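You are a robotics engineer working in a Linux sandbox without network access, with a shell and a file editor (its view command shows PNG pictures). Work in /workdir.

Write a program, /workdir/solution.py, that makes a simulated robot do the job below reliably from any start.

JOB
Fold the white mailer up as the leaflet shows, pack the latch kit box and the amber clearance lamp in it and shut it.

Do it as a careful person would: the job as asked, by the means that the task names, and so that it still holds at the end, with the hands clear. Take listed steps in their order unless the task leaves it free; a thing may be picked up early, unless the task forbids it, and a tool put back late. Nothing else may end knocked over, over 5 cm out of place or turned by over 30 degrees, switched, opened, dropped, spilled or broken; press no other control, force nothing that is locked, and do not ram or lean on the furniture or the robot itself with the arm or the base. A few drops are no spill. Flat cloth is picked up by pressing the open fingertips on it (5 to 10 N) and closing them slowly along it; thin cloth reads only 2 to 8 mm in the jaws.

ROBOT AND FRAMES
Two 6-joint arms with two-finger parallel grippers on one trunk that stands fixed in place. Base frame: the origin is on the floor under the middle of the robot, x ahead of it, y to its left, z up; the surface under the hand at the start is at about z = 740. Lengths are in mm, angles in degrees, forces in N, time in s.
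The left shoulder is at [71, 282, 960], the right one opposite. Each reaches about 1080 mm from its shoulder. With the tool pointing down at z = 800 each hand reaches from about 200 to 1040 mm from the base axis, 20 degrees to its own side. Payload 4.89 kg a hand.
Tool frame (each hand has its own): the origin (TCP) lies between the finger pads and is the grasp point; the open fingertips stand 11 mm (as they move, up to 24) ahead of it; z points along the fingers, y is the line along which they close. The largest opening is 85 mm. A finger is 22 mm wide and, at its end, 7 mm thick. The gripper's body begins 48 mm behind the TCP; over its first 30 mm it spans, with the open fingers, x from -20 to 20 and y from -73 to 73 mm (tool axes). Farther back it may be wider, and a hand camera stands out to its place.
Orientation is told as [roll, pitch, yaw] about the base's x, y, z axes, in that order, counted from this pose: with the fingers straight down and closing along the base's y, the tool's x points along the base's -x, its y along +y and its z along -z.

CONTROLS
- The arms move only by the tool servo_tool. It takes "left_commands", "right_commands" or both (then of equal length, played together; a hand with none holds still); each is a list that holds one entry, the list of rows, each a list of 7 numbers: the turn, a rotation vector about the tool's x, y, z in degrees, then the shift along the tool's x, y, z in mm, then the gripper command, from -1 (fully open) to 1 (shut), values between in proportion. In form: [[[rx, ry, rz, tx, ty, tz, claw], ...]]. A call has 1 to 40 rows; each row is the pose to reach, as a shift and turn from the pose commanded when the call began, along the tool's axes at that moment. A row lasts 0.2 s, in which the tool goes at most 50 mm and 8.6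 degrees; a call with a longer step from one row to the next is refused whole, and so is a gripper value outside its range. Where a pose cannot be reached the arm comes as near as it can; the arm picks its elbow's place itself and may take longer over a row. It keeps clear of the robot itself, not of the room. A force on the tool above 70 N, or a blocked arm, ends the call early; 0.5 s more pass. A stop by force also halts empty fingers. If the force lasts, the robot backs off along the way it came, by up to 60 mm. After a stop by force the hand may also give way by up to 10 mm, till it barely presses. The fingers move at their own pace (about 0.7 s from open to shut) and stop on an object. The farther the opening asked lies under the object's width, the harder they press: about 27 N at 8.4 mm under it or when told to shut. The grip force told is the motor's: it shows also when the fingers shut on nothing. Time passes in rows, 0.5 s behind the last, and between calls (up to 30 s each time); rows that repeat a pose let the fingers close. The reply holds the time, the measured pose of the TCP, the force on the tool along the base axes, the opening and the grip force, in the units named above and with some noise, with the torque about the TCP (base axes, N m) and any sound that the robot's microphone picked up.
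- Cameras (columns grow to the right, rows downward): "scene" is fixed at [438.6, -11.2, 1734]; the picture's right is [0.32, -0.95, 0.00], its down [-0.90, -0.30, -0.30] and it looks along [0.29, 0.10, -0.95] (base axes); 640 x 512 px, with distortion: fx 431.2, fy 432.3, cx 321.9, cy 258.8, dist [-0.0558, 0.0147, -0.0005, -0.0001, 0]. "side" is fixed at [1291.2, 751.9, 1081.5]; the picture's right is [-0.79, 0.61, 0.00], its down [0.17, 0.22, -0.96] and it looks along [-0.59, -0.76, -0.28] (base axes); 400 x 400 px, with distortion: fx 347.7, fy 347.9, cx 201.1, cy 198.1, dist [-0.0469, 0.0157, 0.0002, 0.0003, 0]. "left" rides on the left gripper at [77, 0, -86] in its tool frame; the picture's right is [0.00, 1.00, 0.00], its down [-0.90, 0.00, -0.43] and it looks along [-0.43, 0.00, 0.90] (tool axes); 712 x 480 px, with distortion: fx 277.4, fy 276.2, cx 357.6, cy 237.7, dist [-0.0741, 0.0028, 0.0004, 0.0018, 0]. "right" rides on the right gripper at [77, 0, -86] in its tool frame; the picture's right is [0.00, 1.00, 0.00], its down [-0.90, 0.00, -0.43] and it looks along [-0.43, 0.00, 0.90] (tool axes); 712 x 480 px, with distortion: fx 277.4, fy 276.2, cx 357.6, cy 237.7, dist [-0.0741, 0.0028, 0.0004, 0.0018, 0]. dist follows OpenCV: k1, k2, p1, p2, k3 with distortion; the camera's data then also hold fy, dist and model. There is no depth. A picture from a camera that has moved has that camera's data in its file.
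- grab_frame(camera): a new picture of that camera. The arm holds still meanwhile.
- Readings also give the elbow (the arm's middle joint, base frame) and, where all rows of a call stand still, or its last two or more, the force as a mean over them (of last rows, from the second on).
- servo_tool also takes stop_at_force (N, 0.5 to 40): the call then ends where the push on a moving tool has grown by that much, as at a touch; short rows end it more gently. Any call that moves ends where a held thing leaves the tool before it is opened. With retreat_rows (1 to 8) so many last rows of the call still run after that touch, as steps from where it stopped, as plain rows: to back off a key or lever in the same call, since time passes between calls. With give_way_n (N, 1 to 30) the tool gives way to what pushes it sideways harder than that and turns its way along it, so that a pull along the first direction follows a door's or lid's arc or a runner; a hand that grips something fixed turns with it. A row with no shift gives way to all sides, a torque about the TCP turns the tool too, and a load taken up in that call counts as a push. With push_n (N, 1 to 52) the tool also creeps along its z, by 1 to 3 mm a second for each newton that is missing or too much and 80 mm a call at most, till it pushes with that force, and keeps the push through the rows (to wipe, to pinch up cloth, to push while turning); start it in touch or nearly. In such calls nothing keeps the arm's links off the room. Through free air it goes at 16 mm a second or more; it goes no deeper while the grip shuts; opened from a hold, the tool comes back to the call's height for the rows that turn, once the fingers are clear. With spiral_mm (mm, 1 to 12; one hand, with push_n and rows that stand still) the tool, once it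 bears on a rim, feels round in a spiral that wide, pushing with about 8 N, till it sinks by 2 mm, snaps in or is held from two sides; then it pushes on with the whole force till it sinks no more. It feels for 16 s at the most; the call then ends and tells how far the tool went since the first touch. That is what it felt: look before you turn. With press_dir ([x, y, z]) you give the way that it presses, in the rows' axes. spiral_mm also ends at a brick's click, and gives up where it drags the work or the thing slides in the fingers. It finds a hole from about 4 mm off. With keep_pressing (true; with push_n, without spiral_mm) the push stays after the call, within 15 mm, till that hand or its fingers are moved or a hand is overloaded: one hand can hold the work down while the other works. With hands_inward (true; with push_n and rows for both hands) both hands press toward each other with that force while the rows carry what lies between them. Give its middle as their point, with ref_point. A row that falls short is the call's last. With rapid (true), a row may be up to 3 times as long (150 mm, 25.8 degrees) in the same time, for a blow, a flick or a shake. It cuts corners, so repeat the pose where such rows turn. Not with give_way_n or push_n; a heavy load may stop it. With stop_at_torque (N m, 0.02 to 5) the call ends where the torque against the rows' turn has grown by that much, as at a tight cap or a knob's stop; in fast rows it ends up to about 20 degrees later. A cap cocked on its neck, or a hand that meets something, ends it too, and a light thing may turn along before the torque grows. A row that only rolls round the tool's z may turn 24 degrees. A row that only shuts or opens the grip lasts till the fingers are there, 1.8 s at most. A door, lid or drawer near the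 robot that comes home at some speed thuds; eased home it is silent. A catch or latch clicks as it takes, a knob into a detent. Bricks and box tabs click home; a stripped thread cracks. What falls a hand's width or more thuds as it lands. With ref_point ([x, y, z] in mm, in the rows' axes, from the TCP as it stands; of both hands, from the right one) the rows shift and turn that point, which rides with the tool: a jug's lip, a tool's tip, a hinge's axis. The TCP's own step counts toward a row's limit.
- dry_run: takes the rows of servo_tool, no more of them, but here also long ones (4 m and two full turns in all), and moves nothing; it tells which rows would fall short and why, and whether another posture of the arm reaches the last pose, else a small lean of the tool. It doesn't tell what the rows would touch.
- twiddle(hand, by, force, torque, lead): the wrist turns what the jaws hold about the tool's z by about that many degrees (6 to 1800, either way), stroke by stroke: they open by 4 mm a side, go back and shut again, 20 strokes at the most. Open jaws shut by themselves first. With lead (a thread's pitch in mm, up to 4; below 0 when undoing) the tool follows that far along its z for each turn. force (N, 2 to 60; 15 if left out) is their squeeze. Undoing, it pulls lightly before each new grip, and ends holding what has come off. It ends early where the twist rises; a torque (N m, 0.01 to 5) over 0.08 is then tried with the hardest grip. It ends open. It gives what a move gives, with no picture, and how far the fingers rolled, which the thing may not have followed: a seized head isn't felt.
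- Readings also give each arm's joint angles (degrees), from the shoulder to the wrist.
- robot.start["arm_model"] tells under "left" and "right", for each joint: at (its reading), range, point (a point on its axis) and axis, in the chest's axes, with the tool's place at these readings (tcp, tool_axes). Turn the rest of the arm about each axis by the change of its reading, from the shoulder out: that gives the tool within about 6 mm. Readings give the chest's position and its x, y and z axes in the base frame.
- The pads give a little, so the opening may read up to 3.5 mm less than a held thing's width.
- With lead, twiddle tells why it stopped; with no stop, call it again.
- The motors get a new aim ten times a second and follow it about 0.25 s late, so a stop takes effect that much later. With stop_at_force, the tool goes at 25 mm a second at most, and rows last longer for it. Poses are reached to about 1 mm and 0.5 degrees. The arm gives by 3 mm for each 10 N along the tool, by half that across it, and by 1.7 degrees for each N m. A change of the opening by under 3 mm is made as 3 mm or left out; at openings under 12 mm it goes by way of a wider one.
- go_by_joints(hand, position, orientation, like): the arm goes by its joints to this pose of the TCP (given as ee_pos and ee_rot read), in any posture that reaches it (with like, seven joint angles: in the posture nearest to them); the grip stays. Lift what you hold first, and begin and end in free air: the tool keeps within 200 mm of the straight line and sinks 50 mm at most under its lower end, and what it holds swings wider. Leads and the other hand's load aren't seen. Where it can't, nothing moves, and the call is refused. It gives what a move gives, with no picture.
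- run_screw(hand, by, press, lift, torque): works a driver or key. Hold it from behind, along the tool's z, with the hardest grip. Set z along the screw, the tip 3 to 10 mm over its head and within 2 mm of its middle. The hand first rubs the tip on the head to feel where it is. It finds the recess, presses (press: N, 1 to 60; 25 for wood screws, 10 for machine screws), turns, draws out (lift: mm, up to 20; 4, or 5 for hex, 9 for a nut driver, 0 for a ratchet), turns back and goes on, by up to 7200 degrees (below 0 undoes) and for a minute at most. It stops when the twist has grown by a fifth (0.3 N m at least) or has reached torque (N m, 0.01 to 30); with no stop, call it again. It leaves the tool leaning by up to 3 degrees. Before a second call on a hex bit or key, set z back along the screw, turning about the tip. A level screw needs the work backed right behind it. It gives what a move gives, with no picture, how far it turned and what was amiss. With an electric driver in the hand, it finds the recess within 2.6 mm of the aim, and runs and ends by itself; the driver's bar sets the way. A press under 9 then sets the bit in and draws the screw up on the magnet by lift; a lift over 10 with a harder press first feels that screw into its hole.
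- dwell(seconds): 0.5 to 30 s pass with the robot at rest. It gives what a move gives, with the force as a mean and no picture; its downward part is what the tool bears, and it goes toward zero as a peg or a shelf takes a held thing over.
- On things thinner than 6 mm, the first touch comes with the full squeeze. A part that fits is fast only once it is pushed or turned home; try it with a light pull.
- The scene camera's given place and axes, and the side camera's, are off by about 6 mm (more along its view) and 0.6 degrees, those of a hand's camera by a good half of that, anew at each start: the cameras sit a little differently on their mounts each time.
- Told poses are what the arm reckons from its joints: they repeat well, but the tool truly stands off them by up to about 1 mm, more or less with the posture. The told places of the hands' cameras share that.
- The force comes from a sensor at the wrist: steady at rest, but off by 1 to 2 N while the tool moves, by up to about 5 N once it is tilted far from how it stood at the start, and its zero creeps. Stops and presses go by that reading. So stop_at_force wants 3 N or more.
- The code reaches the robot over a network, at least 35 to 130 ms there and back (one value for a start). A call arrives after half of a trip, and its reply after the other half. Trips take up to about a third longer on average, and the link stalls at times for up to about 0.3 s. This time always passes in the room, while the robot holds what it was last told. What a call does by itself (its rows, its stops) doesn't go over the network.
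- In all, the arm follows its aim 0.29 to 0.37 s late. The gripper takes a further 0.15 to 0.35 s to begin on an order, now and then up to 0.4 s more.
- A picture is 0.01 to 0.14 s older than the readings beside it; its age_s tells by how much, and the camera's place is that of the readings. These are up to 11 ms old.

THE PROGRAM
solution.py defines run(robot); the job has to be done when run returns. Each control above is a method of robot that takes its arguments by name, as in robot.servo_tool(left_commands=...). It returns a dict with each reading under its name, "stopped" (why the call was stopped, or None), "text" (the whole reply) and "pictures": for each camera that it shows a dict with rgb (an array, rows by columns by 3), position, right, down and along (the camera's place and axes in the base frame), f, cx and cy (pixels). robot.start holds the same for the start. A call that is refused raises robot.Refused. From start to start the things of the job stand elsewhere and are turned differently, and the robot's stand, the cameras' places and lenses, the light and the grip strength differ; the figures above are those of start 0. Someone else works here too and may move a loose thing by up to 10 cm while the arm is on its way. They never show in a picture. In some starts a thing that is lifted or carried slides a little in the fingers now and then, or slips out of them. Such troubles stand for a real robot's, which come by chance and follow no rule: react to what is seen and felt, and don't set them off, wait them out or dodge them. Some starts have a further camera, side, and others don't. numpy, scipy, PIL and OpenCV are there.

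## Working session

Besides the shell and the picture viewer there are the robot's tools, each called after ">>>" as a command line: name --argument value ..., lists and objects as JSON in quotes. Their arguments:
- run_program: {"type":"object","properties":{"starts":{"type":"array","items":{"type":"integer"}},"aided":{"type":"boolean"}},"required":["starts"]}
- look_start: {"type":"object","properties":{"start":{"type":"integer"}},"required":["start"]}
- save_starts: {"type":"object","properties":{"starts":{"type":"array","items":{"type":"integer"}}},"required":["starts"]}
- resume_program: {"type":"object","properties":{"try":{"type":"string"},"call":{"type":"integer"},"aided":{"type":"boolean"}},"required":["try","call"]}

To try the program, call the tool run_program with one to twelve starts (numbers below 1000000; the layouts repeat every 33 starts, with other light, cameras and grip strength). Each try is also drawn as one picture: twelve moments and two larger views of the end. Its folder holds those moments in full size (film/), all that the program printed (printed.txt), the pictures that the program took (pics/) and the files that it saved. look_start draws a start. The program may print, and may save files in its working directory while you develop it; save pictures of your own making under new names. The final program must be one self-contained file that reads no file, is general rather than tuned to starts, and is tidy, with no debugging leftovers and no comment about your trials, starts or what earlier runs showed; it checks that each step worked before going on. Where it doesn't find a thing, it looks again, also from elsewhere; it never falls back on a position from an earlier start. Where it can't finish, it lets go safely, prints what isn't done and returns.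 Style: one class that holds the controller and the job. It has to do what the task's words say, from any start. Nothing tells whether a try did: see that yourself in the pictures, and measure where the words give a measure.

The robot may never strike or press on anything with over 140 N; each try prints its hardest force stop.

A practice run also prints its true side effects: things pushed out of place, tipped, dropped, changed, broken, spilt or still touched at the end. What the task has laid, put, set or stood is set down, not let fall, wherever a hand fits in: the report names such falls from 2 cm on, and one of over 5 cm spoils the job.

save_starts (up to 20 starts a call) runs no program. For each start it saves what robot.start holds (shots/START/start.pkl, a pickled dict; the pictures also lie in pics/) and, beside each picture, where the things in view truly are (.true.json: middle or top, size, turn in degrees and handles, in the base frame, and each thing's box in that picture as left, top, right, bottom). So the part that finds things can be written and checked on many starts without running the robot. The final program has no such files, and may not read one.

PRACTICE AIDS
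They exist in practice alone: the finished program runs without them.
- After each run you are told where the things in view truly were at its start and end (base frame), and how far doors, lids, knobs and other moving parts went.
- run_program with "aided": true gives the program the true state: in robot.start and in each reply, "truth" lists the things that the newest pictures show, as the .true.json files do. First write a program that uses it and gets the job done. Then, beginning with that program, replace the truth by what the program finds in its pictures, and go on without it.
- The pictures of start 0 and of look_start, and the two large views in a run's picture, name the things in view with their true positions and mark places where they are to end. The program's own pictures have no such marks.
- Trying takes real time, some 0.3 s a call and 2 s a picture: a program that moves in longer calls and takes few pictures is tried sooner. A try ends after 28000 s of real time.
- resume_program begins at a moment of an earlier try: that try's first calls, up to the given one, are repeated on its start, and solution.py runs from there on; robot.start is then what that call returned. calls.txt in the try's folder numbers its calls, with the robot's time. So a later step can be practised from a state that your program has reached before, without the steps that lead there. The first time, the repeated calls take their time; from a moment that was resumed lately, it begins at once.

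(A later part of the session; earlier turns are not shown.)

```bash
cd /workdir && sed -n 330,720p main.py
```

```text
        if tip[2] < 240:
            self.grip(side, min(85, self.opening(side) + 12))
            back = tip - 40 * axes[:, 2]
            x, y, z = back if self.reaches(side, (back, axes, self.gap[side])) else tip
            out = side * max(side * x, 200) if any(self.folds.values()) else x
            high = max(z, 110)
            self.move(side, (vec(x, y, z),), (vec(x, y, high),), (vec(out, y, high),), (vec(out, y, 250),))

    def restore(self):
        """Finds the mailer anew and slides it back if it has left its place."""
        self.survey()
        way, turn = self.displacement()
        if np.linalg.norm(way) > 30 or abs(turn) > 8:
            self.slide()
        self.both(READY)

    def leave(self):
        """Leaves the work safely: the working hand first, then the one that holds the mailer."""
        first = -self.holding[0] if self.holding else 1
        self.holding = None
        for step in ((self.put_back,), (self.back_off, first), (self.back_off, -first), (self.stand, CLEAR)):
            self.safely(*step)

    # ---------------------------------------------------------------- seeing

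    def chart_blank(self):
        """Draws the flat blank's map of panel numbers, and sets points along the outlines of the panels."""
        self.chart = np.full((1000, 1000), -1., 'f4')
        marks = []
        for number, (*_, outline) in enumerate(PANELS.values()):
            corners = vec(*outline)
            cv2.fillPoly(self.chart, [np.int32(corners * 2 + (500, 300))], number)
            sense = np.sign(cv2.contourArea(corners.astype('f4'), True))
            for a, b in zip(corners, np.roll(corners, -1, 0)):
                length, (dx, dy) = np.linalg.norm(b - a), unit(b - a) * sense
                for k in span(0, 1, 4 / length)[1:-1]:
                    marks.append((number, *(a + k * (b - a)), 0, dy, -dx, 0))
        marks = vec(*marks)
        self.mark_panel, self.mark_at, self.mark_out = marks[:, 0].astype(int), marks[:, 1:4], marks[:, 4:]
        self.mark_cut = self.panel_at(self.mark_at + 1.2 * self.mark_out) < 0
        self.swings = np.eye(len(PANELS), dtype=bool)
        for number, (parent, *_) in enumerate(PANELS.values()):
            if parent:
                self.swings[number] |= self.swings[NAMES.index(parent)]

    def panel_at(self, flat):
        column, row = np.clip(flat[:, :2] * 2 + (500, 300), 0, 999).astype(int).T
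        return self.chart[row, column]

    @staticmethod
    def fold_up(folds):
        """Each panel's turn and shift, from the flat blank to the mailer with these crease angles."""
        placed = {None: (np.eye(3), HALF_CARD * Z)}
        for name, (parent, pivot, axis, _) in PANELS.items():
            (turn, shift), own = placed[parent], rot(axis, folds[name])
            placed[name] = turn @ own, shift + turn @ (pivot - own @ pivot)
        return [np.array(part) for part in zip(*[placed[name] for name in PANELS])]

    def look(self, camera):
        """A new picture with maps of how white each pixel is against the brown bench, how bright, how like a thing."""
        view = dict(self.robot.grab_frame(camera=camera)['pictures'][camera], camera=camera)
        red, _, blue = cv2.split(cv2.GaussianBlur(view['rgb'].astype('f4'), (0, 0), 0.7) + 1)
        tint, lit = blue / red, red > 0.5 * np.percentile(red, 80)
        neutral = np.percentile(tint[lit], 92)
        bench = lit & (tint < 0.8 * neutral) & (tint > 0.45 * neutral)
        brown, level = (np.median(part[bench]) if bench.any() else 1. for part in (tint, red))
        view.update({'white': (blue - brown * red) / level, 'bright': red / level, 'tint': tint / brown,
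                     KIT: np.float32((tint > 2.4 * brown) & (blue > 0.25 * level)
                                     | (tint > 1.75 * brown) & (blue > 0.6 * level)),
                     LAMP: np.float32((tint < 0.55 * brown) & (red > 0.5 * level)
                                      | (red - blue > 1.55 * (1 - brown) * level) & (tint < brown))})
        return view

    def eye(self, view):
        """The camera's place and its axes (as rows) in the mailer's frame, with its mount's error taken out."""
        mount = self.mounts[view['camera']]
        axes = vec(view['right'], view['down'], view['along'])
        return self.local(view['position'] + mount[:3] @ axes), rot(mount[3:], -1) @ axes @ self.axes

    def read(self, view, points, *maps):
        """The maps' values where these points show; not a number outside the picture."""
        eye, axes = self.eye(view)
        x, y, depth = np.moveaxis((points - eye) @ axes.T, -1, 0)
        depth = np.maximum(depth, 1.)
        x, y = x / depth, y / depth
        (k1, k2, p1, p2, k3), r2 = view.get('dist', [0] * 5), x * x + y * y
        radial = 1 + r2 * (k1 + r2 * (k2 + r2 * k3))
        u = view['cx'] + view['f'] * (x * radial + 2 * p1 * x * y + p2 * (r2 + 2 * x * x))
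        v = view['cy'] + view.get('fy', view['f']) * (y * radial + 2 * p2 * x * y + p1 * (r2 + 2 * y * y))
        u, v = (np.where(r2 < 3, part, -9).astype('f4') for part in (u, v))
        return [cv2.remap(view[name], u, v, cv2.INTER_LINEAR, borderValue=np.nan) for name in maps]

    def first_hit(self, eye, points, turns, shifts):
        """The panel that the ray from the eye through each point meets first, or -1."""
        nearest, which = np.full(len(points), np.inf), np.full(len(points), -1)
        for number, (turn, shift) in enumerate(zip(turns, shifts)):
            start, rays = (eye - shift) @ turn, (points - eye) @ turn
            reach = (np.sign(start[2]) * HALF_CARD - start[2]) / (rays[:, 2] + 1e-9)
            hit = (self.panel_at(start + reach[:, None] * rays) == number) & (reach > 0) & (reach < nearest)
            nearest[hit], which[hit] = reach[hit], number
        return which

    def match(self, view, folds, reach, chosen=slice(None)):
        """Seeks the white faces' rims where they should show: against the bench, or along a cut edge of the card.

        Gives for each point with a rim within `reach`: its panel, place, direction across the rim, millimetres per
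        pixel and the rim's offset. Then, at how many points bench shows instead of card, and card instead of bench.
        """
        eye, axes = self.eye(view)
        turns, shifts = self.fold_up(folds)
        panel, cut = self.mark_panel[chosen], self.mark_cut[chosen]
        points = np.einsum('nij,nj->ni', turns[panel], self.mark_at[chosen]) + shifts[panel]
        out = np.einsum('nij,nj->ni', turns[panel], self.mark_out[chosen])
        face = turns[panel][:, :, 2]
        face = face * np.sign(np.sum(face * (eye - points), 1))[:, None]
        points = points + HALF_CARD * face
        across = unit(np.cross(points - eye, np.cross(face, out)) + 1e-9)
        across *= np.sign(np.sum(across * out, 1))[:, None]
        depth = np.maximum((points - eye) @ axes[2], 1.)
        pixel = depth ** 1.5 / np.linalg.norm(points - eye, axis=1) ** 0.5 / view['f']
        inner, outer, beyond = (self.first_hit(eye, points + across * way[:, None], turns, shifts)
                                for way in (-2.5 * pixel, 2.5 * pixel, 2.5 * pixel + 2.5))
        cut_shows = cut & (-2 * HALF_CARD * np.sum(face * across, 1) > 2 * pixel)
        free = (outer < 0) & (beyond < 0)
        shows = (inner == panel) & (depth > 40) & (free | cut_shows)
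        panel, points, across, pixel, free = (part[shows] for part in (panel, points, across, pixel, free))
        if not len(panel):
            return (panel, points, across, pixel, pixel), 0, 0
        ways = pixel[:, None] * np.arange(-25, 26)
        white, bright = self.read(view, points[:, None] + across[:, None] * ways[..., None], 'white', 'bright')
        inside, outside = (white[:, :-4] + white[:, 1:-3]) / 2, (white[:, 3:-1] + white[:, 4:]) / 2
        before, drop, after = ((inside - outside)[:, k:k + 45] for k in range(3))
        rim = (drop >= before) & (drop > after) & (inside[:, 1:-1] > 0.1) & (bright[:, 5:-1] > 0.3)
        rim &= drop > np.where(free, 0.4, 0.2)[:, None] * inside[:, 1:-1]
        ways = ways[:, 3:-3] + pixel[:, None] * (after - before) / np.maximum(4 * drop - 2 * (before + after), 1e-6)
        ways = np.where(rim & (np.abs(ways) < np.maximum(reach, 1.2 * pixel)[:, None]), ways, np.inf)
        offset = ways[np.arange(len(ways)), np.abs(ways).argmin(1)]
        bare = (np.abs(white[:, 19:23]) < 0.05).all(1) & (bright[:, 21] > 0.5)
        covered = free & (white[:, 23:31] > 0.15).all(1)
        found = np.isfinite(offset)
        return [part[found] for part in (panel, points, across, pixel, offset)], (bare & ~found).sum(), covered.sum()

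    def fit(self, views, reaches=(10, 6, 3, 2, 2), without=None, calibrate=False, within=1.):
        """Fits the mailer's place and loose creases, and on request the cameras' mounts, to the pictures.

        What swings with the crease `without` is left out. If the mailer does not sit well, or its place is not
        sure to `within` millimetres, nothing is changed.
        """
        before = self.origin, self.yaw, self.folds, self.mounts
        bent = self.swings @ [angle != 0 for angle in self.folds.values()]
        loose = bent & [name not in self.locked for name in NAMES]
        chosen = ~self.swings[self.mark_panel, NAMES.index(without)] if without else slice(None)
        mounts = np.repeat((3.5, 0.4, 3.5, 0.4, 8, 0.7), 3) * (1 if calibrate else 1e-4)
        spread = np.r_[30, 30, 10, np.where(loose, 3., 0.3)[1:], mounts]
        total = np.zeros(len(spread))
        for reach in reaches:
            normal, pull, hits, misses = np.diag(spread ** -2), -total / spread ** 2, 0, 0
            for view in views:
                (panel, points, across, pixel, offset), bare, _ = self.match(view, self.folds, reach, chosen)
                hits, misses = hits + len(panel), misses + bare
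                slopes = self.slopes(view, panel, points, across)
                weight = 0.3 / (0.5 + (0.5 * pixel) ** 2) / (1 + (offset / np.maximum(reach / 3, pixel / 2)) ** 2)
                normal += slopes.T @ (slopes * weight[:, None])
                pull += slopes.T @ (offset * weight)
            change = np.linalg.solve(normal, pull)
            total += change
            self.origin, self.yaw = self.origin + self.axes[:, :2] @ change[:2], self.yaw + change[2]
            self.folds = {name: self.folds[name] + more for name, more in zip(NAMES, np.r_[0, change[3:]])}
            self.mounts = {camera: self.mounts[camera] + more
                           for camera, more in zip(self.mounts, change[-18:].reshape(3, 6) * calibrate)}
        doubt = np.sqrt(np.diag(np.linalg.inv(normal))[:3])
        self.folds = {name: (self.folds if free else before[2])[name] for name, free in zip(NAMES, loose)}
        self._fitted(self.folds, hits, misses, doubt, total)
        if hits > 40 and misses < 0.25 * hits and (doubt < within * vec(1, 1, 0.6)).all():
            return True
        self.origin, self.yaw, self.folds, self.mounts = before
        return False

    def slopes(self, view, panel, points, across):
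        """How far rim points move across their rim with the mailer's place, each crease and each camera's mount."""
        (eye, axes), (turns, shifts) = self.eye(view), self.fold_up(self.folds)
        columns = [across[:, :2], np.radians(np.cross(points, across)[:, 2])]
        for number, (_, pivot, axis, _) in list(enumerate(PANELS.values()))[1:]:
            moment = np.cross(points - turns[number] @ pivot - shifts[number], across) @ turns[number] @ axis
            columns.append(np.radians(moment) * self.swings[panel, number])
        mount = -np.c_[across @ axes.T, np.radians(np.cross(points - eye, across) @ axes.T)]
        return np.column_stack(columns + [mount * (camera == view['camera']) for camera in self.mounts])

    def bench_plane(self, centre, half, cell, height=0.):
        """A square of points at one height, as rows along y and columns along x."""
        x, y = np.meshgrid(*[np.arange(-half, half + 1, cell) + middle for middle in centre[:2]])
        return np.dstack([x, y, np.full_like(x, height)])

    def search(self, view, cell=4.):
        """Looks for the mailer's outline all over the bench in front of the robot."""
        plane = self.bench_plane(self.local(BENCH), 600, cell)
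        white, bright = self.read(view, plane, 'white', 'bright')
        signs = np.float32(white > 0.12) - np.float32((np.abs(white) < 0.06) & (bright > 0.4))
        eye, (turns, shifts) = self.eye(view)[0], self.fold_up(self.folds)
        corners = [np.c_[outline, np.zeros(len(outline))] @ turn.T + shift
                   for (*_, outline), turn, shift in zip(PANELS.values(), turns, shifts)]
        best = -np.inf,
        for yaw in np.arange(-180, 180, 3.):
            shadow = np.zeros((161, 161), 'f4')
            for points in corners:
                points = eye + (points @ rot(Z, yaw).T - eye) * eye[2] / (eye[2] - points[:, 2:])
                cv2.fillPoly(shadow, [np.int32(np.round(points[:, :2] / cell + 80))], 1)
            ring = cv2.dilate(shadow, np.ones((9, 9))) - shadow
            scores = cv2.matchTemplate(signs, shadow / shadow.sum() - ring / ring.sum(), cv2.TM_CCORR)
            _, score, _, (column, row) = cv2.minMaxLoc(scores)
            if score > best[0]:
                best = score, yaw, plane[row + 80, column + 80]
        self._note('search', best)
        if best[0] > 1:
            self.origin, self.yaw = self.origin + self.axes @ best[2], self.yaw + best[1]
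        return best[0] > 1

    def survey(self):
        """Finds the mailer anew, wherever it is: from above with the arms out of the way, else from close by."""
        for spots, camera in ((CLEAR, 'scene'), (CLEAR, 'scene'), (LOOKOUTS, 'left'), (LOOKOUTS, 'right')):
            self.stand(spots)
            view = self.look(camera)
            if self.search(view):
                self.fit([view])
                return view
        raise RuntimeError('the mailer is not to be seen')

    def locate(self, without=None):
        """Brings the mailer's place up to date, and gives the pictures that were used."""
        views = [self.look(camera) for camera in self.mounts]
        if self.fit(views, without=without) or self.fit(views, (20, 14, 10, 6, 3, 2), without):
            return views
        raise RuntimeError('the mailer is not where it was')

    def check(self, name, expected, least, most, otherwise=()):
        """Tells whether the pictures show a crease at rest between these angles; in doubt it looks from elsewhere.

        `otherwise` holds the angles that other creases take if this one falls short.
        """
        self.folds[name] = expected
        views, angles = self.locate(name), span(0, most, 2.5)
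        shapes = [{**self.folds, **dict(otherwise if angle < least else ()), name: angle} for angle in angles]
        for side in (*[side for side in HAND if not self.holding or side != self.holding[0]], None):
            scores = [sum(len(rims[0]) - (bare + covered) / 2
                          for rims, bare, covered in (self.match(view, shape, 2.) for view in views))
                      for shape in shapes]
            scores = np.convolve(np.pad(scores, 1, 'edge'), (0.25, 0.5, 0.25), 'valid')
            lead = scores[angles >= least].max() - scores[angles < least].max()
            self._scanned(name, angles, scores, lead)
            if lead > 5 or not side:
                break
            self.work(side, PEEK, hold=3)
            views.append(self.look(HAND[side]))
            self.withdraw(side)
        self.folds = shapes[scores.argmax()]
        self.fit(views)
        return lead > 0

    def spot(self, view, thing, centre, half, cell, bottom=0.):
        """The middle and the long direction of a thing whose underside is at `bottom`, or None.

        Its coloured part is an upright prism, so its footprint is what shows in colour at both of its heights,
        once print and glints are bridged. A thing on the bench has bench round it.
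        """
        def square(size):
            return np.ones((2 * int(size / 2 / cell) + 1,) * 2)

        planes = [self.bench_plane(centre, half, cell, bottom + height) for height in THINGS[thing]['heights']]
        masks = [np.uint8(self.read(view, plane, thing)[0] > 0.5) for plane in planes]
        ring = vec(*[(62 * cos(angle), 62 * sin(angle), 0) for angle in range(0, 360, 10)])
        for glint in (6, 32, 56):
            mask = np.minimum(*[cv2.morphologyEx(mask, cv2.MORPH_CLOSE, square(glint)) for mask in masks])
            best = 13 + 4 * cell, None
            for contour in cv2.findContours(cv2.morphologyEx(mask, cv2.MORPH_OPEN, square(6)),
                                            cv2.RETR_EXTERNAL, cv2.CHAIN_APPROX_SIMPLE)[0]:
                middle, size, angle = cv2.minAreaRect(contour)
                middle, angle = vec(*(planes[0][0, 0, :2] + vec(*middle) * cell), 0), angle + 90 * (size[1] > size[0])
                misfit = np.abs((np.sort(size)[::-1] + 1) * cell - THINGS[thing]['size']).sum()
                self._note('blob', thing, (np.sort(size)[::-1] + 1) * cell) if misfit < 40 else 0
                if misfit < best[0] and cv2.contourArea(contour) > 0.6 * np.prod(size):
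                    if bottom or np.mean(np.abs(self.read(view, middle + ring[None], 'tint')[0] - 1) < 0.25) > 0.35:
                        best = misfit, (middle, vec(cos(angle), sin(angle), 0))
            if best[1]:
                return best[1]

    def slippage(self, view, thing, tip):
        """How far a thing that is held for packing has moved, by the lower edge of its near end, which cannot glare."""
        strip = self.bench_plane(tip, 70, 1., tip[2] - 3.5 + THINGS[thing]['heights'][0])[:71, 62:79]
        overhang = 70 - np.argmax((self.read(view, strip, thing)[0] > 0.5).mean(1) > 0.5)
        self._note('overhang', overhang)
        return overhang - THINGS[thing]['size'][0] / 2

    def find(self, thing):
        """Looks for a thing on the bench: as the arms stand, then with them out of the way, then from close by."""
        for spots in (None, CLEAR, LOOKOUTS):
            if spots:
                self.stand(spots)
            sightings = (self.spot(self.look(camera), thing, self.local(BENCH), 560, 2.)
                         for camera in ('scene', 'left', 'right'))
            seen = next(filter(None, sightings), None)
            if spots is LOOKOUTS:
                self.stand(CLEAR)
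            if seen:
                return seen
        raise RuntimeError(f'the {thing} is not to be seen')

    # ---------------------------------------------------------------- laying the blank ready

    def align(self, views, within):
        """Finds out how the cameras sit on their mounts, from a survey of the flat blank and close views of it."""
        self.mounts = {camera: np.zeros(6) for camera in self.mounts}
        self.search(views[1])
        return self.fit(views, (34, 24, 16, 10, 6, 3, 2, 2), calibrate=True, within=within)

    def choose_place(self):
        """Picks a place for the folding: in good reach of both hands, with free bench all round."""
        overview = self.survey()
        self.stand(LOOKOUTS)
        if not self.align([overview, self.look('left'), self.look('right')], within=5.):
            self.survey()
        self.stand(CLEAR)
        view, cell, yaw = self.look('scene'), 4., -105.
        plane = self.bench_plane(self.local(BENCH), 680, cell)
        tint, bright = self.read(view, plane, 'tint', 'bright')
        free = np.uint8((np.abs(tint - 1) < 0.2) & (bright > 0.4))
        loose = np.uint8(self.panel_at(plane.reshape(-1, 3)).reshape(free.shape) >= 0)
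        for thing in THINGS:
            seen = self.spot(view, thing, self.local(BENCH), 560, 2.)
            loose |= np.linalg.norm(plane - seen[0], axis=2) < 50 if seen else False
        free = cv2.morphologyEx(free | cv2.dilate(loose, np.ones((7, 7))), cv2.MORPH_CLOSE, np.ones((5, 5)))
        room = cv2.distanceTransform(free, cv2.DIST_L2, 5) * cell
        needs = vec((-240, 0, 35), (-228, -50, 15), (-50, -145, 35), (-140, -100, 20), (240, 0, 60), (78, 275, 55),
                    (175, 190, 90), (*THINGS[LAMP]['aside'], 60))
        places = self.bench_plane(vec(640, 20), 80, 5., self.origin[2]).reshape(-1, 3)
        spots = self.local(places[:, None] + needs * (1, 1, 0) @ rot(Z, yaw).T)
        column, row = np.moveaxis(np.round((spots - plane[0, 0])[..., :2] / cell).astype(int), -1, 0)
        lack = np.maximum(needs[:, 2] - room[row, column], 0)
        cost = (lack ** 2).sum(1) + 0.03 * ((places[:, :2] - (650, 0)) ** 2).sum(1)
        self.goal = places[cost.argmin()], yaw
        self._note('goal', self.goal, lack[cost.argmin()])
        return True

    def aside(self, thing):
        """Where a thing may wait beside the chosen place."""
        place, yaw = self.goal
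        return self.local(place + rot(Z, yaw) @ vec(*THINGS[thing]['aside'], 0)) * (1, 1, 0)

    def clear_lamp(self):
        """Lays the lamp out of the way, pointing at the right arm."""
        place = self.aside(LAMP)
        self.pick(LAMP, self.find(LAMP))
        self.move(1, (place + self.pose(1)[0][2] * Z, self.pitched(self.home(1, place), 20)), step=25)
        self.set_down(LAMP, place + 7 * Z, 22)
        self.shift(1, 75 * Z, hold=2)
        seen = self.spot(self.look('right'), LAMP, place, 170, 1.) or self.find(LAMP)
        return np.linalg.norm(seen[0] - place) < 50

    def displacement(self):
        """The shift and the turn that would take the mailer to the chosen place."""
        place, yaw = self.goal
        return self.local(place) * (1, 1, 0), (yaw - self.yaw + 180) % 360 - 180

    def slide(self):
        """Slides the mailer to the chosen place under both hands' fingertips, which also feel the blank's height."""
        for passes in range(7):
            self.survey()
            way, turn = self.displacement()
            self._note('drag', way, turn)
            if passes and np.linalg.norm(way) < 12 and abs(turn) < 3:
                return True
            turn, near, flat = np.clip(1.15 * turn, -55, 55), -X @ self.axes, not any(self.folds.values())
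            right = rot(Z, -turn / 2) @ (-Y @ self.axes)
            axes, tips = {side: aim(Z + 0.2 * side * right + 0.15 * near, near) for side in HAND}, {}
            for side, hand in HAND.items():
                spot = vec(90 * side, -10, 63) if f'{hand} outer wall' in self.locked else vec(180 * side, 0, 0)
                tips[side] = (40 * Y + 130 * side * right if flat else spot) + Z * (HALF_CARD + sag(axes[side]))
            self.play({side: [(tips[side] + 110 * Z, axes[side], 0), (tips[side] + 25 * Z,)] for side in HAND})
            self.play({side: [(tips[side] + 5 * Z,)] for side in HAND}, step=8)
            if not all([self.press(side, 10) for side in HAND]):
                raise RuntimeError('the fingers do not reach the mailer')
            if flat:
                self.origin = self.origin + Z * np.mean([self.pose(side, True)[0][2] - tips[side][2] for side in HAND])
            self._log('pressed')
            tips = {side: self.pose(side)[0] for side in HAND}
            self.play({side: [(1.1 * way * k + rot(Z, turn * k ** 1.5) @ tips[side],) for k in span(0, 1, 0.04)]
                       for side in HAND}, hold=2)
            self._log('dragged')
            self.play({side: [(self.pose(side)[0] + 100 * Z,)] for side in HAND})
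        return False

    def calibrate(self):
```

```bash
cd /workdir && sed -n 720,1020p main.py
```

```text
    def calibrate(self):
        """Aligns the cameras finely, from the poses in which they will watch the folding."""
        views = [self.survey()]
        for pose in ((vec(130, 0, 220), aim(lean(25, 60), -Y), 85), (vec(125, 30, 140), aim(lean(8), X), 85), READY):
            self.both(pose, hold=3)
            views += [self.look(hand) for hand in HAND.values()]
        self.calibrated = self.align(views, within=1.)
        self.goal = self.origin, self.yaw
        return self.calibrated

    # ---------------------------------------------------------------- folding

    def break_crease(self, side, edge, out, radius, camera, arc, newtons):
        """Leans a fingertip on a panel's free edge and takes the edge up with it, round the crease, through `arc`."""
        rest, angle = max(arc[0], 0), arc[1]
        raised = radius * sin(rest)
        start = vec(*edge, 0) + out * (12 + min(raised, 6) - radius * (1 - cos(rest)))
        self.move(side, (start + 60 * Z, aim(Z, camera), 0), (start + 25 * Z,))
        self.move(side, (start + max(2, raised - 14) * Z,), step=8, hold=2)
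        zero, bench = self.force(side), 0.
        if raised < 12:
            self.press(side, 3, first=2.5, feel=1.)
            bench = self.pose(side, True)[0][2]
            self.move(side, (start + Z * (bench - 0.3),))
        if bench > 1.8 or not self.press(side, newtons, -out, first=5., feel=1.5):
            raise RuntimeError('the finger does not find the edge of the card')
        self._note('edge', self.pose(side, True)[0] @ out - 6.5 - vec(*edge, 0) @ out, bench, rest)
        self.shift(side, 1.5 * Z - 0.5 * out, hold=2)
        self._log('edge')
        lack = np.clip(newtons - (self.force(side) - zero) @ out, 0, 6)
        pivot = self.pose(side)[0] - 1.5 * Z - out * lack / 3 - hinged(0, out, rest, radius)[0]
        angles = np.r_[np.degrees(vec(2, 4, 7) / radius), span(np.degrees(11 / radius), angle - rest, 400 / radius)]
        self.move(side, *[(hinged(pivot - 0.03 * a * out, out, rest + a, radius)[0],) for a in angles], hold=2)
        self._log('arc')

    def overbend(self, side, path, back):
        """Pushes a panel along `path`, lets the crease set, and follows the panel back over the last `back` poses."""
        self.work(side, *path, hold=2)
        self._log('over', 1)
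        self.last = self.robot.dwell(seconds=8)
        self.work(side, *path[:-back - 1:-1])

    @staticmethod
    def back_wall_pose(angle, inward=0.):
        """Behind the right wing, or `inward` on the way from there to the back wall, which is raised by `angle`."""
        radius = np.interp(inward, (0.4, 1), (np.interp(angle, (50, 110), (128, 108)), 48))
        pivot = vec(np.interp(inward, (0, 0.5), (108, 50)), 54, HALF_CARD)
        return against(*hinged(pivot, Y, angle, radius), aim(lean(np.interp(inward, (0, 0.6), (60, 10))), Z))

    def raise_back_wall(self):
        """Tips the floor up against the held back wall and lays it down again, so a finger fits under the lid."""
        rest = self.folds['back wall']
        if rest < 13:
            self.hold(1, 'back wall')
            self._now('back 1', 'base front back rfe lfe rout lout rtop ltop rin lin')
            self.break_crease(-1, (-35, -117.5), -Y, 171, -X, (rest, 56), 10)
            self.shift(-1, 0 * Z, hold=10)
            self.move(-1, (self.pose(-1)[0] + vec(0, -25, -8),), (vec(-35, -105, 100),), (vec(-35, -135, 70),),
                      (vec(0, -130, 130),), (vec(0, -38, 75), aim(lean(48, -90), -X)))
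            self.move(1, (self.pose(1)[0] + 20 * Z,), (vec(100, 88, 68),))
            self.move(-1, *[(vec(0, 57 - 101 * cos(a), 7.7 + 101 * sin(a)),) for a in span(30, 1, 5)])
            self.holding = -1, 'tipped floor'
            self.press(-1, 25)
            self.withdraw(1, (vec(175, 88, 110),))
            if not self.check('back wall', 20, 13, 60):
                return False
        else:
            self.hold(-1, 'floor')
        self._now('back 2', 'back lid rwing lwing rbe lbe flap')
        (x, y, _), axes = self.back_wall_pose(20)
        self.move(1, (vec(175, 100, 100), axes), (vec(175, y, 60),), (vec(175, y, 16),), (vec(x, y, 16),))
        path = [self.back_wall_pose(angle) for angle in span(20, 130, 6)]
        path += [self.back_wall_pose(130 + 8 * k, k) for k in span(0.1, 1, 0.1)]
        path += [self.back_wall_pose(angle, 1) for angle in span(142, 166, 4)]
        self.overbend(1, path, len(path) - 9)
        self.withdraw(1, (self.pose(1)[0] + 70 * X,))
        self.folds.update({'lid': -5, 'left back ear': -23, 'right back ear': -23})
        return self.check('back wall', 88, 75, 100)

    def break_front_wall(self):
        self.hold(-1, 'floor')
        self._now('front 1', 'front')
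        self.move(1, (vec(150, -130, 100), aim(Z, X)))
        self.break_crease(1, (-23, -117.5), -Y, 63, X, (self.folds['front wall'], 56), 12)
        tip = self.pose(1)[0] - 45 * Y
        self.withdraw(1, (tip,), (vec(100, tip[1], 110),))
        return self.check('front wall', 26, 19, 60)

    @staticmethod
    def front_wall_pose(angle):
        point, normal = hinged(vec(-50, -54, HALF_CARD), -Y, angle, np.interp(angle, (60, 125, 160), (46, 52, 44)))
        tip, axes = against(point, normal, aim(lean(np.interp(angle, (80, 137), (50, 10)), -90), X))
        return vec(*tip[:2], max(tip[2], 7.)), axes

    def raise_front_wall(self):
        self.hold(-1, 'side flap')
        self._now('front 2', 'front lfe rfe')
        path = [self.front_wall_pose(angle) for angle in span(15, 160, 8)]
        self.move(1, (vec(100, -145, 90), path[0][1]), (vec(-50, -145, 30),))
        self.move(1, (vec(-50, -140, 7),), step=10)
        self.overbend(1, path, 13)
        self.withdraw(1, (vec(-50, -110, 100),))
        self.folds.update({'left front ear': -18, 'right front ear': -18})
        return self.check('front wall', 88, 75, 100)

    @staticmethod
    def ear_pose(end, angle):
        """Outside an ear of the upright front (-1) or back (1) wall. It is pushed low down, lest the wall give."""
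        if end > 0:
            forward = np.interp(angle, (20, 45, 110), (-8, 0, 32))
            outward = np.interp(angle, (20, 60, 125), (50, 54, 20))
        else:
            forward, outward = np.interp(angle, (40, 90), (15, 7)), 18
        height, radius = np.interp(angle, (45, 90), (13, 26)), np.interp(angle, (45, 90), (41, 36))
        point = vec(90, 54 * end, height) + radius * (cos(angle) * X - sin(angle) * end * Y)
        return against(point, sin(angle) * X + cos(angle) * end * Y, rot(X, forward) @ aim(lean(outward), -Y))

    def fold_ear(self, side, end):
        self.hold(-side, 'side flap' if side > 0 else 'astride')
        self._now('ear', 'lr'[side > 0] + 'fb'[end > 0] + 'e')
        path = [self.ear_pose(end, angle) for angle in span(-30, 155, 10)]
        tip, axes = path[0]
        if end > 0:
            self.work(side, (vec(200, tip[1] + 20, 100), axes), (tip + vec(60, 20, 10),), (tip + 20 * Y,))
        else:
            self.work(side, (tip + vec(0, -20, 80), axes), (tip + vec(0, -20, 20),), (tip - 20 * Y,))
        self.overbend(side, path, 10)
        self.withdraw(side, (path[10][0] + (vec(25, 0, 10) if end > 0 else vec(10, 0, 70)),))
        return self.check(f'{HAND[side]} {END[end]} ear', 87, 72, 100)

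    def square_wall(self, end):
        """Folding the ears leaves a wall leaning out; the left hand stands it up again."""
        self.hold(1, 'astride')
        self._now('nudge', END[end])
        axes = rot(X, -15 * end) @ aim(lean(55 if end > 0 else 18), -Y)
        path = [against(*hinged(vec(68, 54 * end, HALF_CARD), end * Y, angle, 42), axes) for angle in span(62, 96, 8)]
        tip = path[0][0]
        way = [(vec(200, tip[1], 100), axes), (vec(160, tip[1], 50),)] if end > 0 else [(tip + 60 * Z, axes)]
        self.work(-1, *way, *path, hold=3)
        self.withdraw(-1, *path[::-1], *way[::-1])
        return self.check(f'{END[end]} wall', 89, 82, 95)

    def break_side(self, side):
        name = f'{HAND[side]} inner wall'
        self.hold(-side, 'astride' if side < 0 else 'inside')
        self._now('side 1', 'rin lin')
        self.break_crease(side, (225 * side, 0), X * side, 65, -Y, (self.folds[name], 58), 9)
        self.withdraw(side, (self.pose(side)[0] * (side, 1, 1) + 45 * X,))
        return self.check(name, 23, 15, 55)

    def raise_side(self, side):
        """Stands the outer wall up from under the bent inner wall, and tips the inner wall over the ears."""
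        def tilted(tilt):
            return rot(X, 5) @ aim(lean(tilt), -Y)

        self.hold(-side, 'astride' if side < 0 else 'ridge')
        crease, tip = FOOT + 69.8 * X, vec(206, -20, 7.5)
        for _ in range(3):
            self.work(side, (tip + vec(44, 0, 45), tilted(50)))
            self.work(side, (tip + 39 * X,), step=12, hold=1)
            self.work(side, (tip,), step=5, stop_at_force=12)
            self._log('under', 1)
            if not self.last['stopped']:
                break
            caught = self.pose(side)[0] * (side, 1, 1) - crease
            self.overbend(side, [(crease + rot(-Y, angle) @ caught,) for angle in span(0, 48, 6)], 5)
        else:
            raise RuntimeError('the finger does not get under the side wall')
        path = [against(*hinged(hinged(FOOT, X, angle, 69.8)[0], X, angle + 36, 42 + angle / 10), tilted(50))
                for angle in span(0, 64, 8)]
        self.overbend(side, path, 7)
        path = [against(*hinged(FOOT, X, angle, 54), tilted(np.interp(angle, (60, 90), (56, 45))))
                for angle in span(21, 91, 7)]
        self.work(side, *path, step=12, hold=2)
        self._log('outer', 1)
        path = []
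        for angle in span(0, 65, 9):
            root = hinged(FOOT + 63 * Z, X, 90 + angle, 6.9)[0]
            point, normal = hinged(root, X, 112 + angle, np.interp(angle, (0, 60), (4, 9)))
            path.append(against(point - 2 * normal, normal, tilted(np.interp(angle, (0, 60), (30, 0)))))
        self.work(side, *path, hold=2)
        self._log('top', 1)
        self.withdraw(side, *path[::-1], (vec(170, -20, 70),))
        self.folds.update({f'{HAND[side]} wall top': 28, f'{HAND[side]} inner wall': 25})
        return self.check(f'{HAND[side]} outer wall', 50, 38, 75)

    @staticmethod
    def astride(inner, outer, height, drop=0.):
        """The fingertips at these x, on either side of the right wall, with the outer one lower by `drop`."""
        axes = rot(X, 5) @ aim(lean(np.degrees(np.arctan2(drop, outer - inner))), -Y)
        return vec((inner + outer) / 2, -20, height - drop / 2), axes, np.hypot(outer - inner, drop)

    def double_side(self, side):
        """Takes a curled side wall between the fingers, stands it up, turns its inner wall down and pinches both."""
        tip, axes, gap = self.astride(50, 97, 66, 10)
        turns = [rot(Y, 90 - angle) for angle in span(self.folds[f'{HAND[side]} outer wall'] - 8, 90, 6)]
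        path = [(FOOT + turn @ (tip - FOOT), turn @ axes, gap) for turn in turns]
        tip, axes, _ = path[0]
        self.work(side, (tip - 90 * axes[:, 2], axes, gap))
        self._log('before', 1)
        self.work(side, path[0], step=8, hold=1)
        self._log('caught', 1)
        self.work(side, *path, step=8, hold=1)
        self._log('up', 1)
        self.work(side, *[self.astride(*way) for way in ((50, 97, 46), (60, 96, 36), (66, 96, 12))], step=3, hold=2)
        self._log('down', 1)
        for _ in range(3):
            if self.opening(side) > self.gap[side] + 8:
                break
            self.work(side, self.astride(81, 95.5, 13), step=1)
            self.work(side, self.astride(90, 90, 14), hold=4)
            self._log('shut', 1)
            if self.opening(side) < 12:
                self.work(side, self.astride(90, 90, 12), self.astride(78, 102, 12), hold=2)
                self.withdraw(side, self.astride(78, 102, 100))
                return
            self.work(side, self.astride(70, 96, 12), step=2, hold=2)
        self.grip(side, min(85, self.opening(side) + 14))
        self.withdraw(side, (vec(100, -20, 140),))

    def lock_side(self, side):
        """Rolls a side wall over the ears and presses its two tabs into the floor's slots, where they click."""
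        name, locked = f'{HAND[side]} outer wall', {f'{HAND[side]} {name}': angle for name, angle in LOCKED.items()}
        sprung = {f'{HAND[side]} wall top': 50, f'{HAND[side]} inner wall': 44}
        self.hold(-side, 'astride' if side < 0 else 'ridge')
        if self.folds[name] < 80:
            self.clicks = 0
        self.double_side(side)
        self.folds.update(locked)
        if not self.check(name, 89.6, 80, 92, sprung):
            return False
        self.work(side, self.astride(87, 87, 110), self.astride(87, 87, 80))
        self.work(side, self.astride(87, 87, 70), step=5)
        self.press(side, 26, first=2.)
        if self.clicks < 2:
            self.press(side, 10, limit=5.)
        self._log('home', 1)
        self.withdraw(side, self.astride(87, 87, 100))
        if not self.check(name, 89.6, 80, 92, sprung) or self.clicks < 2:
            return False
        self.folds.update(locked)
        self.locked |= set(locked)
        return self.locate()

    # ---------------------------------------------------------------- packing

    def home(self, side, point):
        """The level direction from a point to the foot of an arm."""
        return unit((self.local(vec(60, -420 * side, 0)) - point) * (1, 1, 0))

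    @staticmethod
    def pitched(way, angle):
        """Tool axes with the wrist and the camera towards a level direction."""
        return aim(cos(angle) * Z + sin(angle) * way, way)

    def grasp_axes(self, side, centre, along):
        """Tool axes for a grasp across a thing, pitched as for packing, or None if that is out of reach."""
        home = self.home(side, centre)
        axes = self.pitched(along * np.sign(along @ home), 20)
        tips = [centre + height * Z + margin * home for height, margin in ((80, 0), (80, 20), (7, 20), (7, -15))]
        return axes if self.reaches(side, *[(tip, axes, 70) for tip in tips]) else None

    def drag(self, side, spot, by):
        """Bears on a thing's top above `spot` with the shut fingers and slides it along."""
        self.move(side, (spot + Z * (28 + sag(self.pose(side)[1])),))
        if self.press(side, 7, first=8.):
            self._log('on top')
            self.shift(side, by, step=5, hold=2)
            self._log('dragged')

    def draw_aside(self, thing, centre, along):
        """Slides a thing that lies too far or too near for a grasp to where it may wait."""
        side, way = THINGS[thing]['side'], self.aside(thing) - centre
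        spot = centre + 20 * along * np.sign(along @ way)
        for angle in (0, 25, 48):
            axes = self.pitched(self.home(side, spot), angle)
            if self.reaches(side, *[(spot + height * Z, axes, 0) for height in (70, 10)]):
                break
        else:
            raise RuntimeError(f'the {thing} lies out of reach')
        self.move(side, (spot + 70 * Z, axes, 0))
        self.drag(side, spot, way)
        self.move(side, (self.pose(side)[0] + 20 * Z,), (self.pose(side)[0] + 70 * Z, None, 85), hold=2)

    def pick(self, thing, seen):
        """Takes a thing off the bench, once the hand's camera has seen it from right above."""
        side, width, above = THINGS[thing]['side'], THINGS[thing]['width'], False
        for _ in range(7):
            centre, axes = seen[0], self.grasp_axes(side, *seen)
            if axes is None:
                self.draw_aside(thing, *seen)
            elif above:
                break
            else:
                self.move(side, (centre + 80 * Z, axes, 85), hold=2)
            seen = self.spot(self.look(HAND[side]), thing, self.pose(side)[0], 170, 1.) or self.find(thing)
            self._seen(thing, seen)
            above = axes is not None and np.linalg.norm(seen[0][:2] - self.pose(side)[0][:2]) < 15
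        else:
            raise RuntimeError(f'the {thing} is not seen well enough')
        tip = centre + Z * (3 + sag(axes, width))
```

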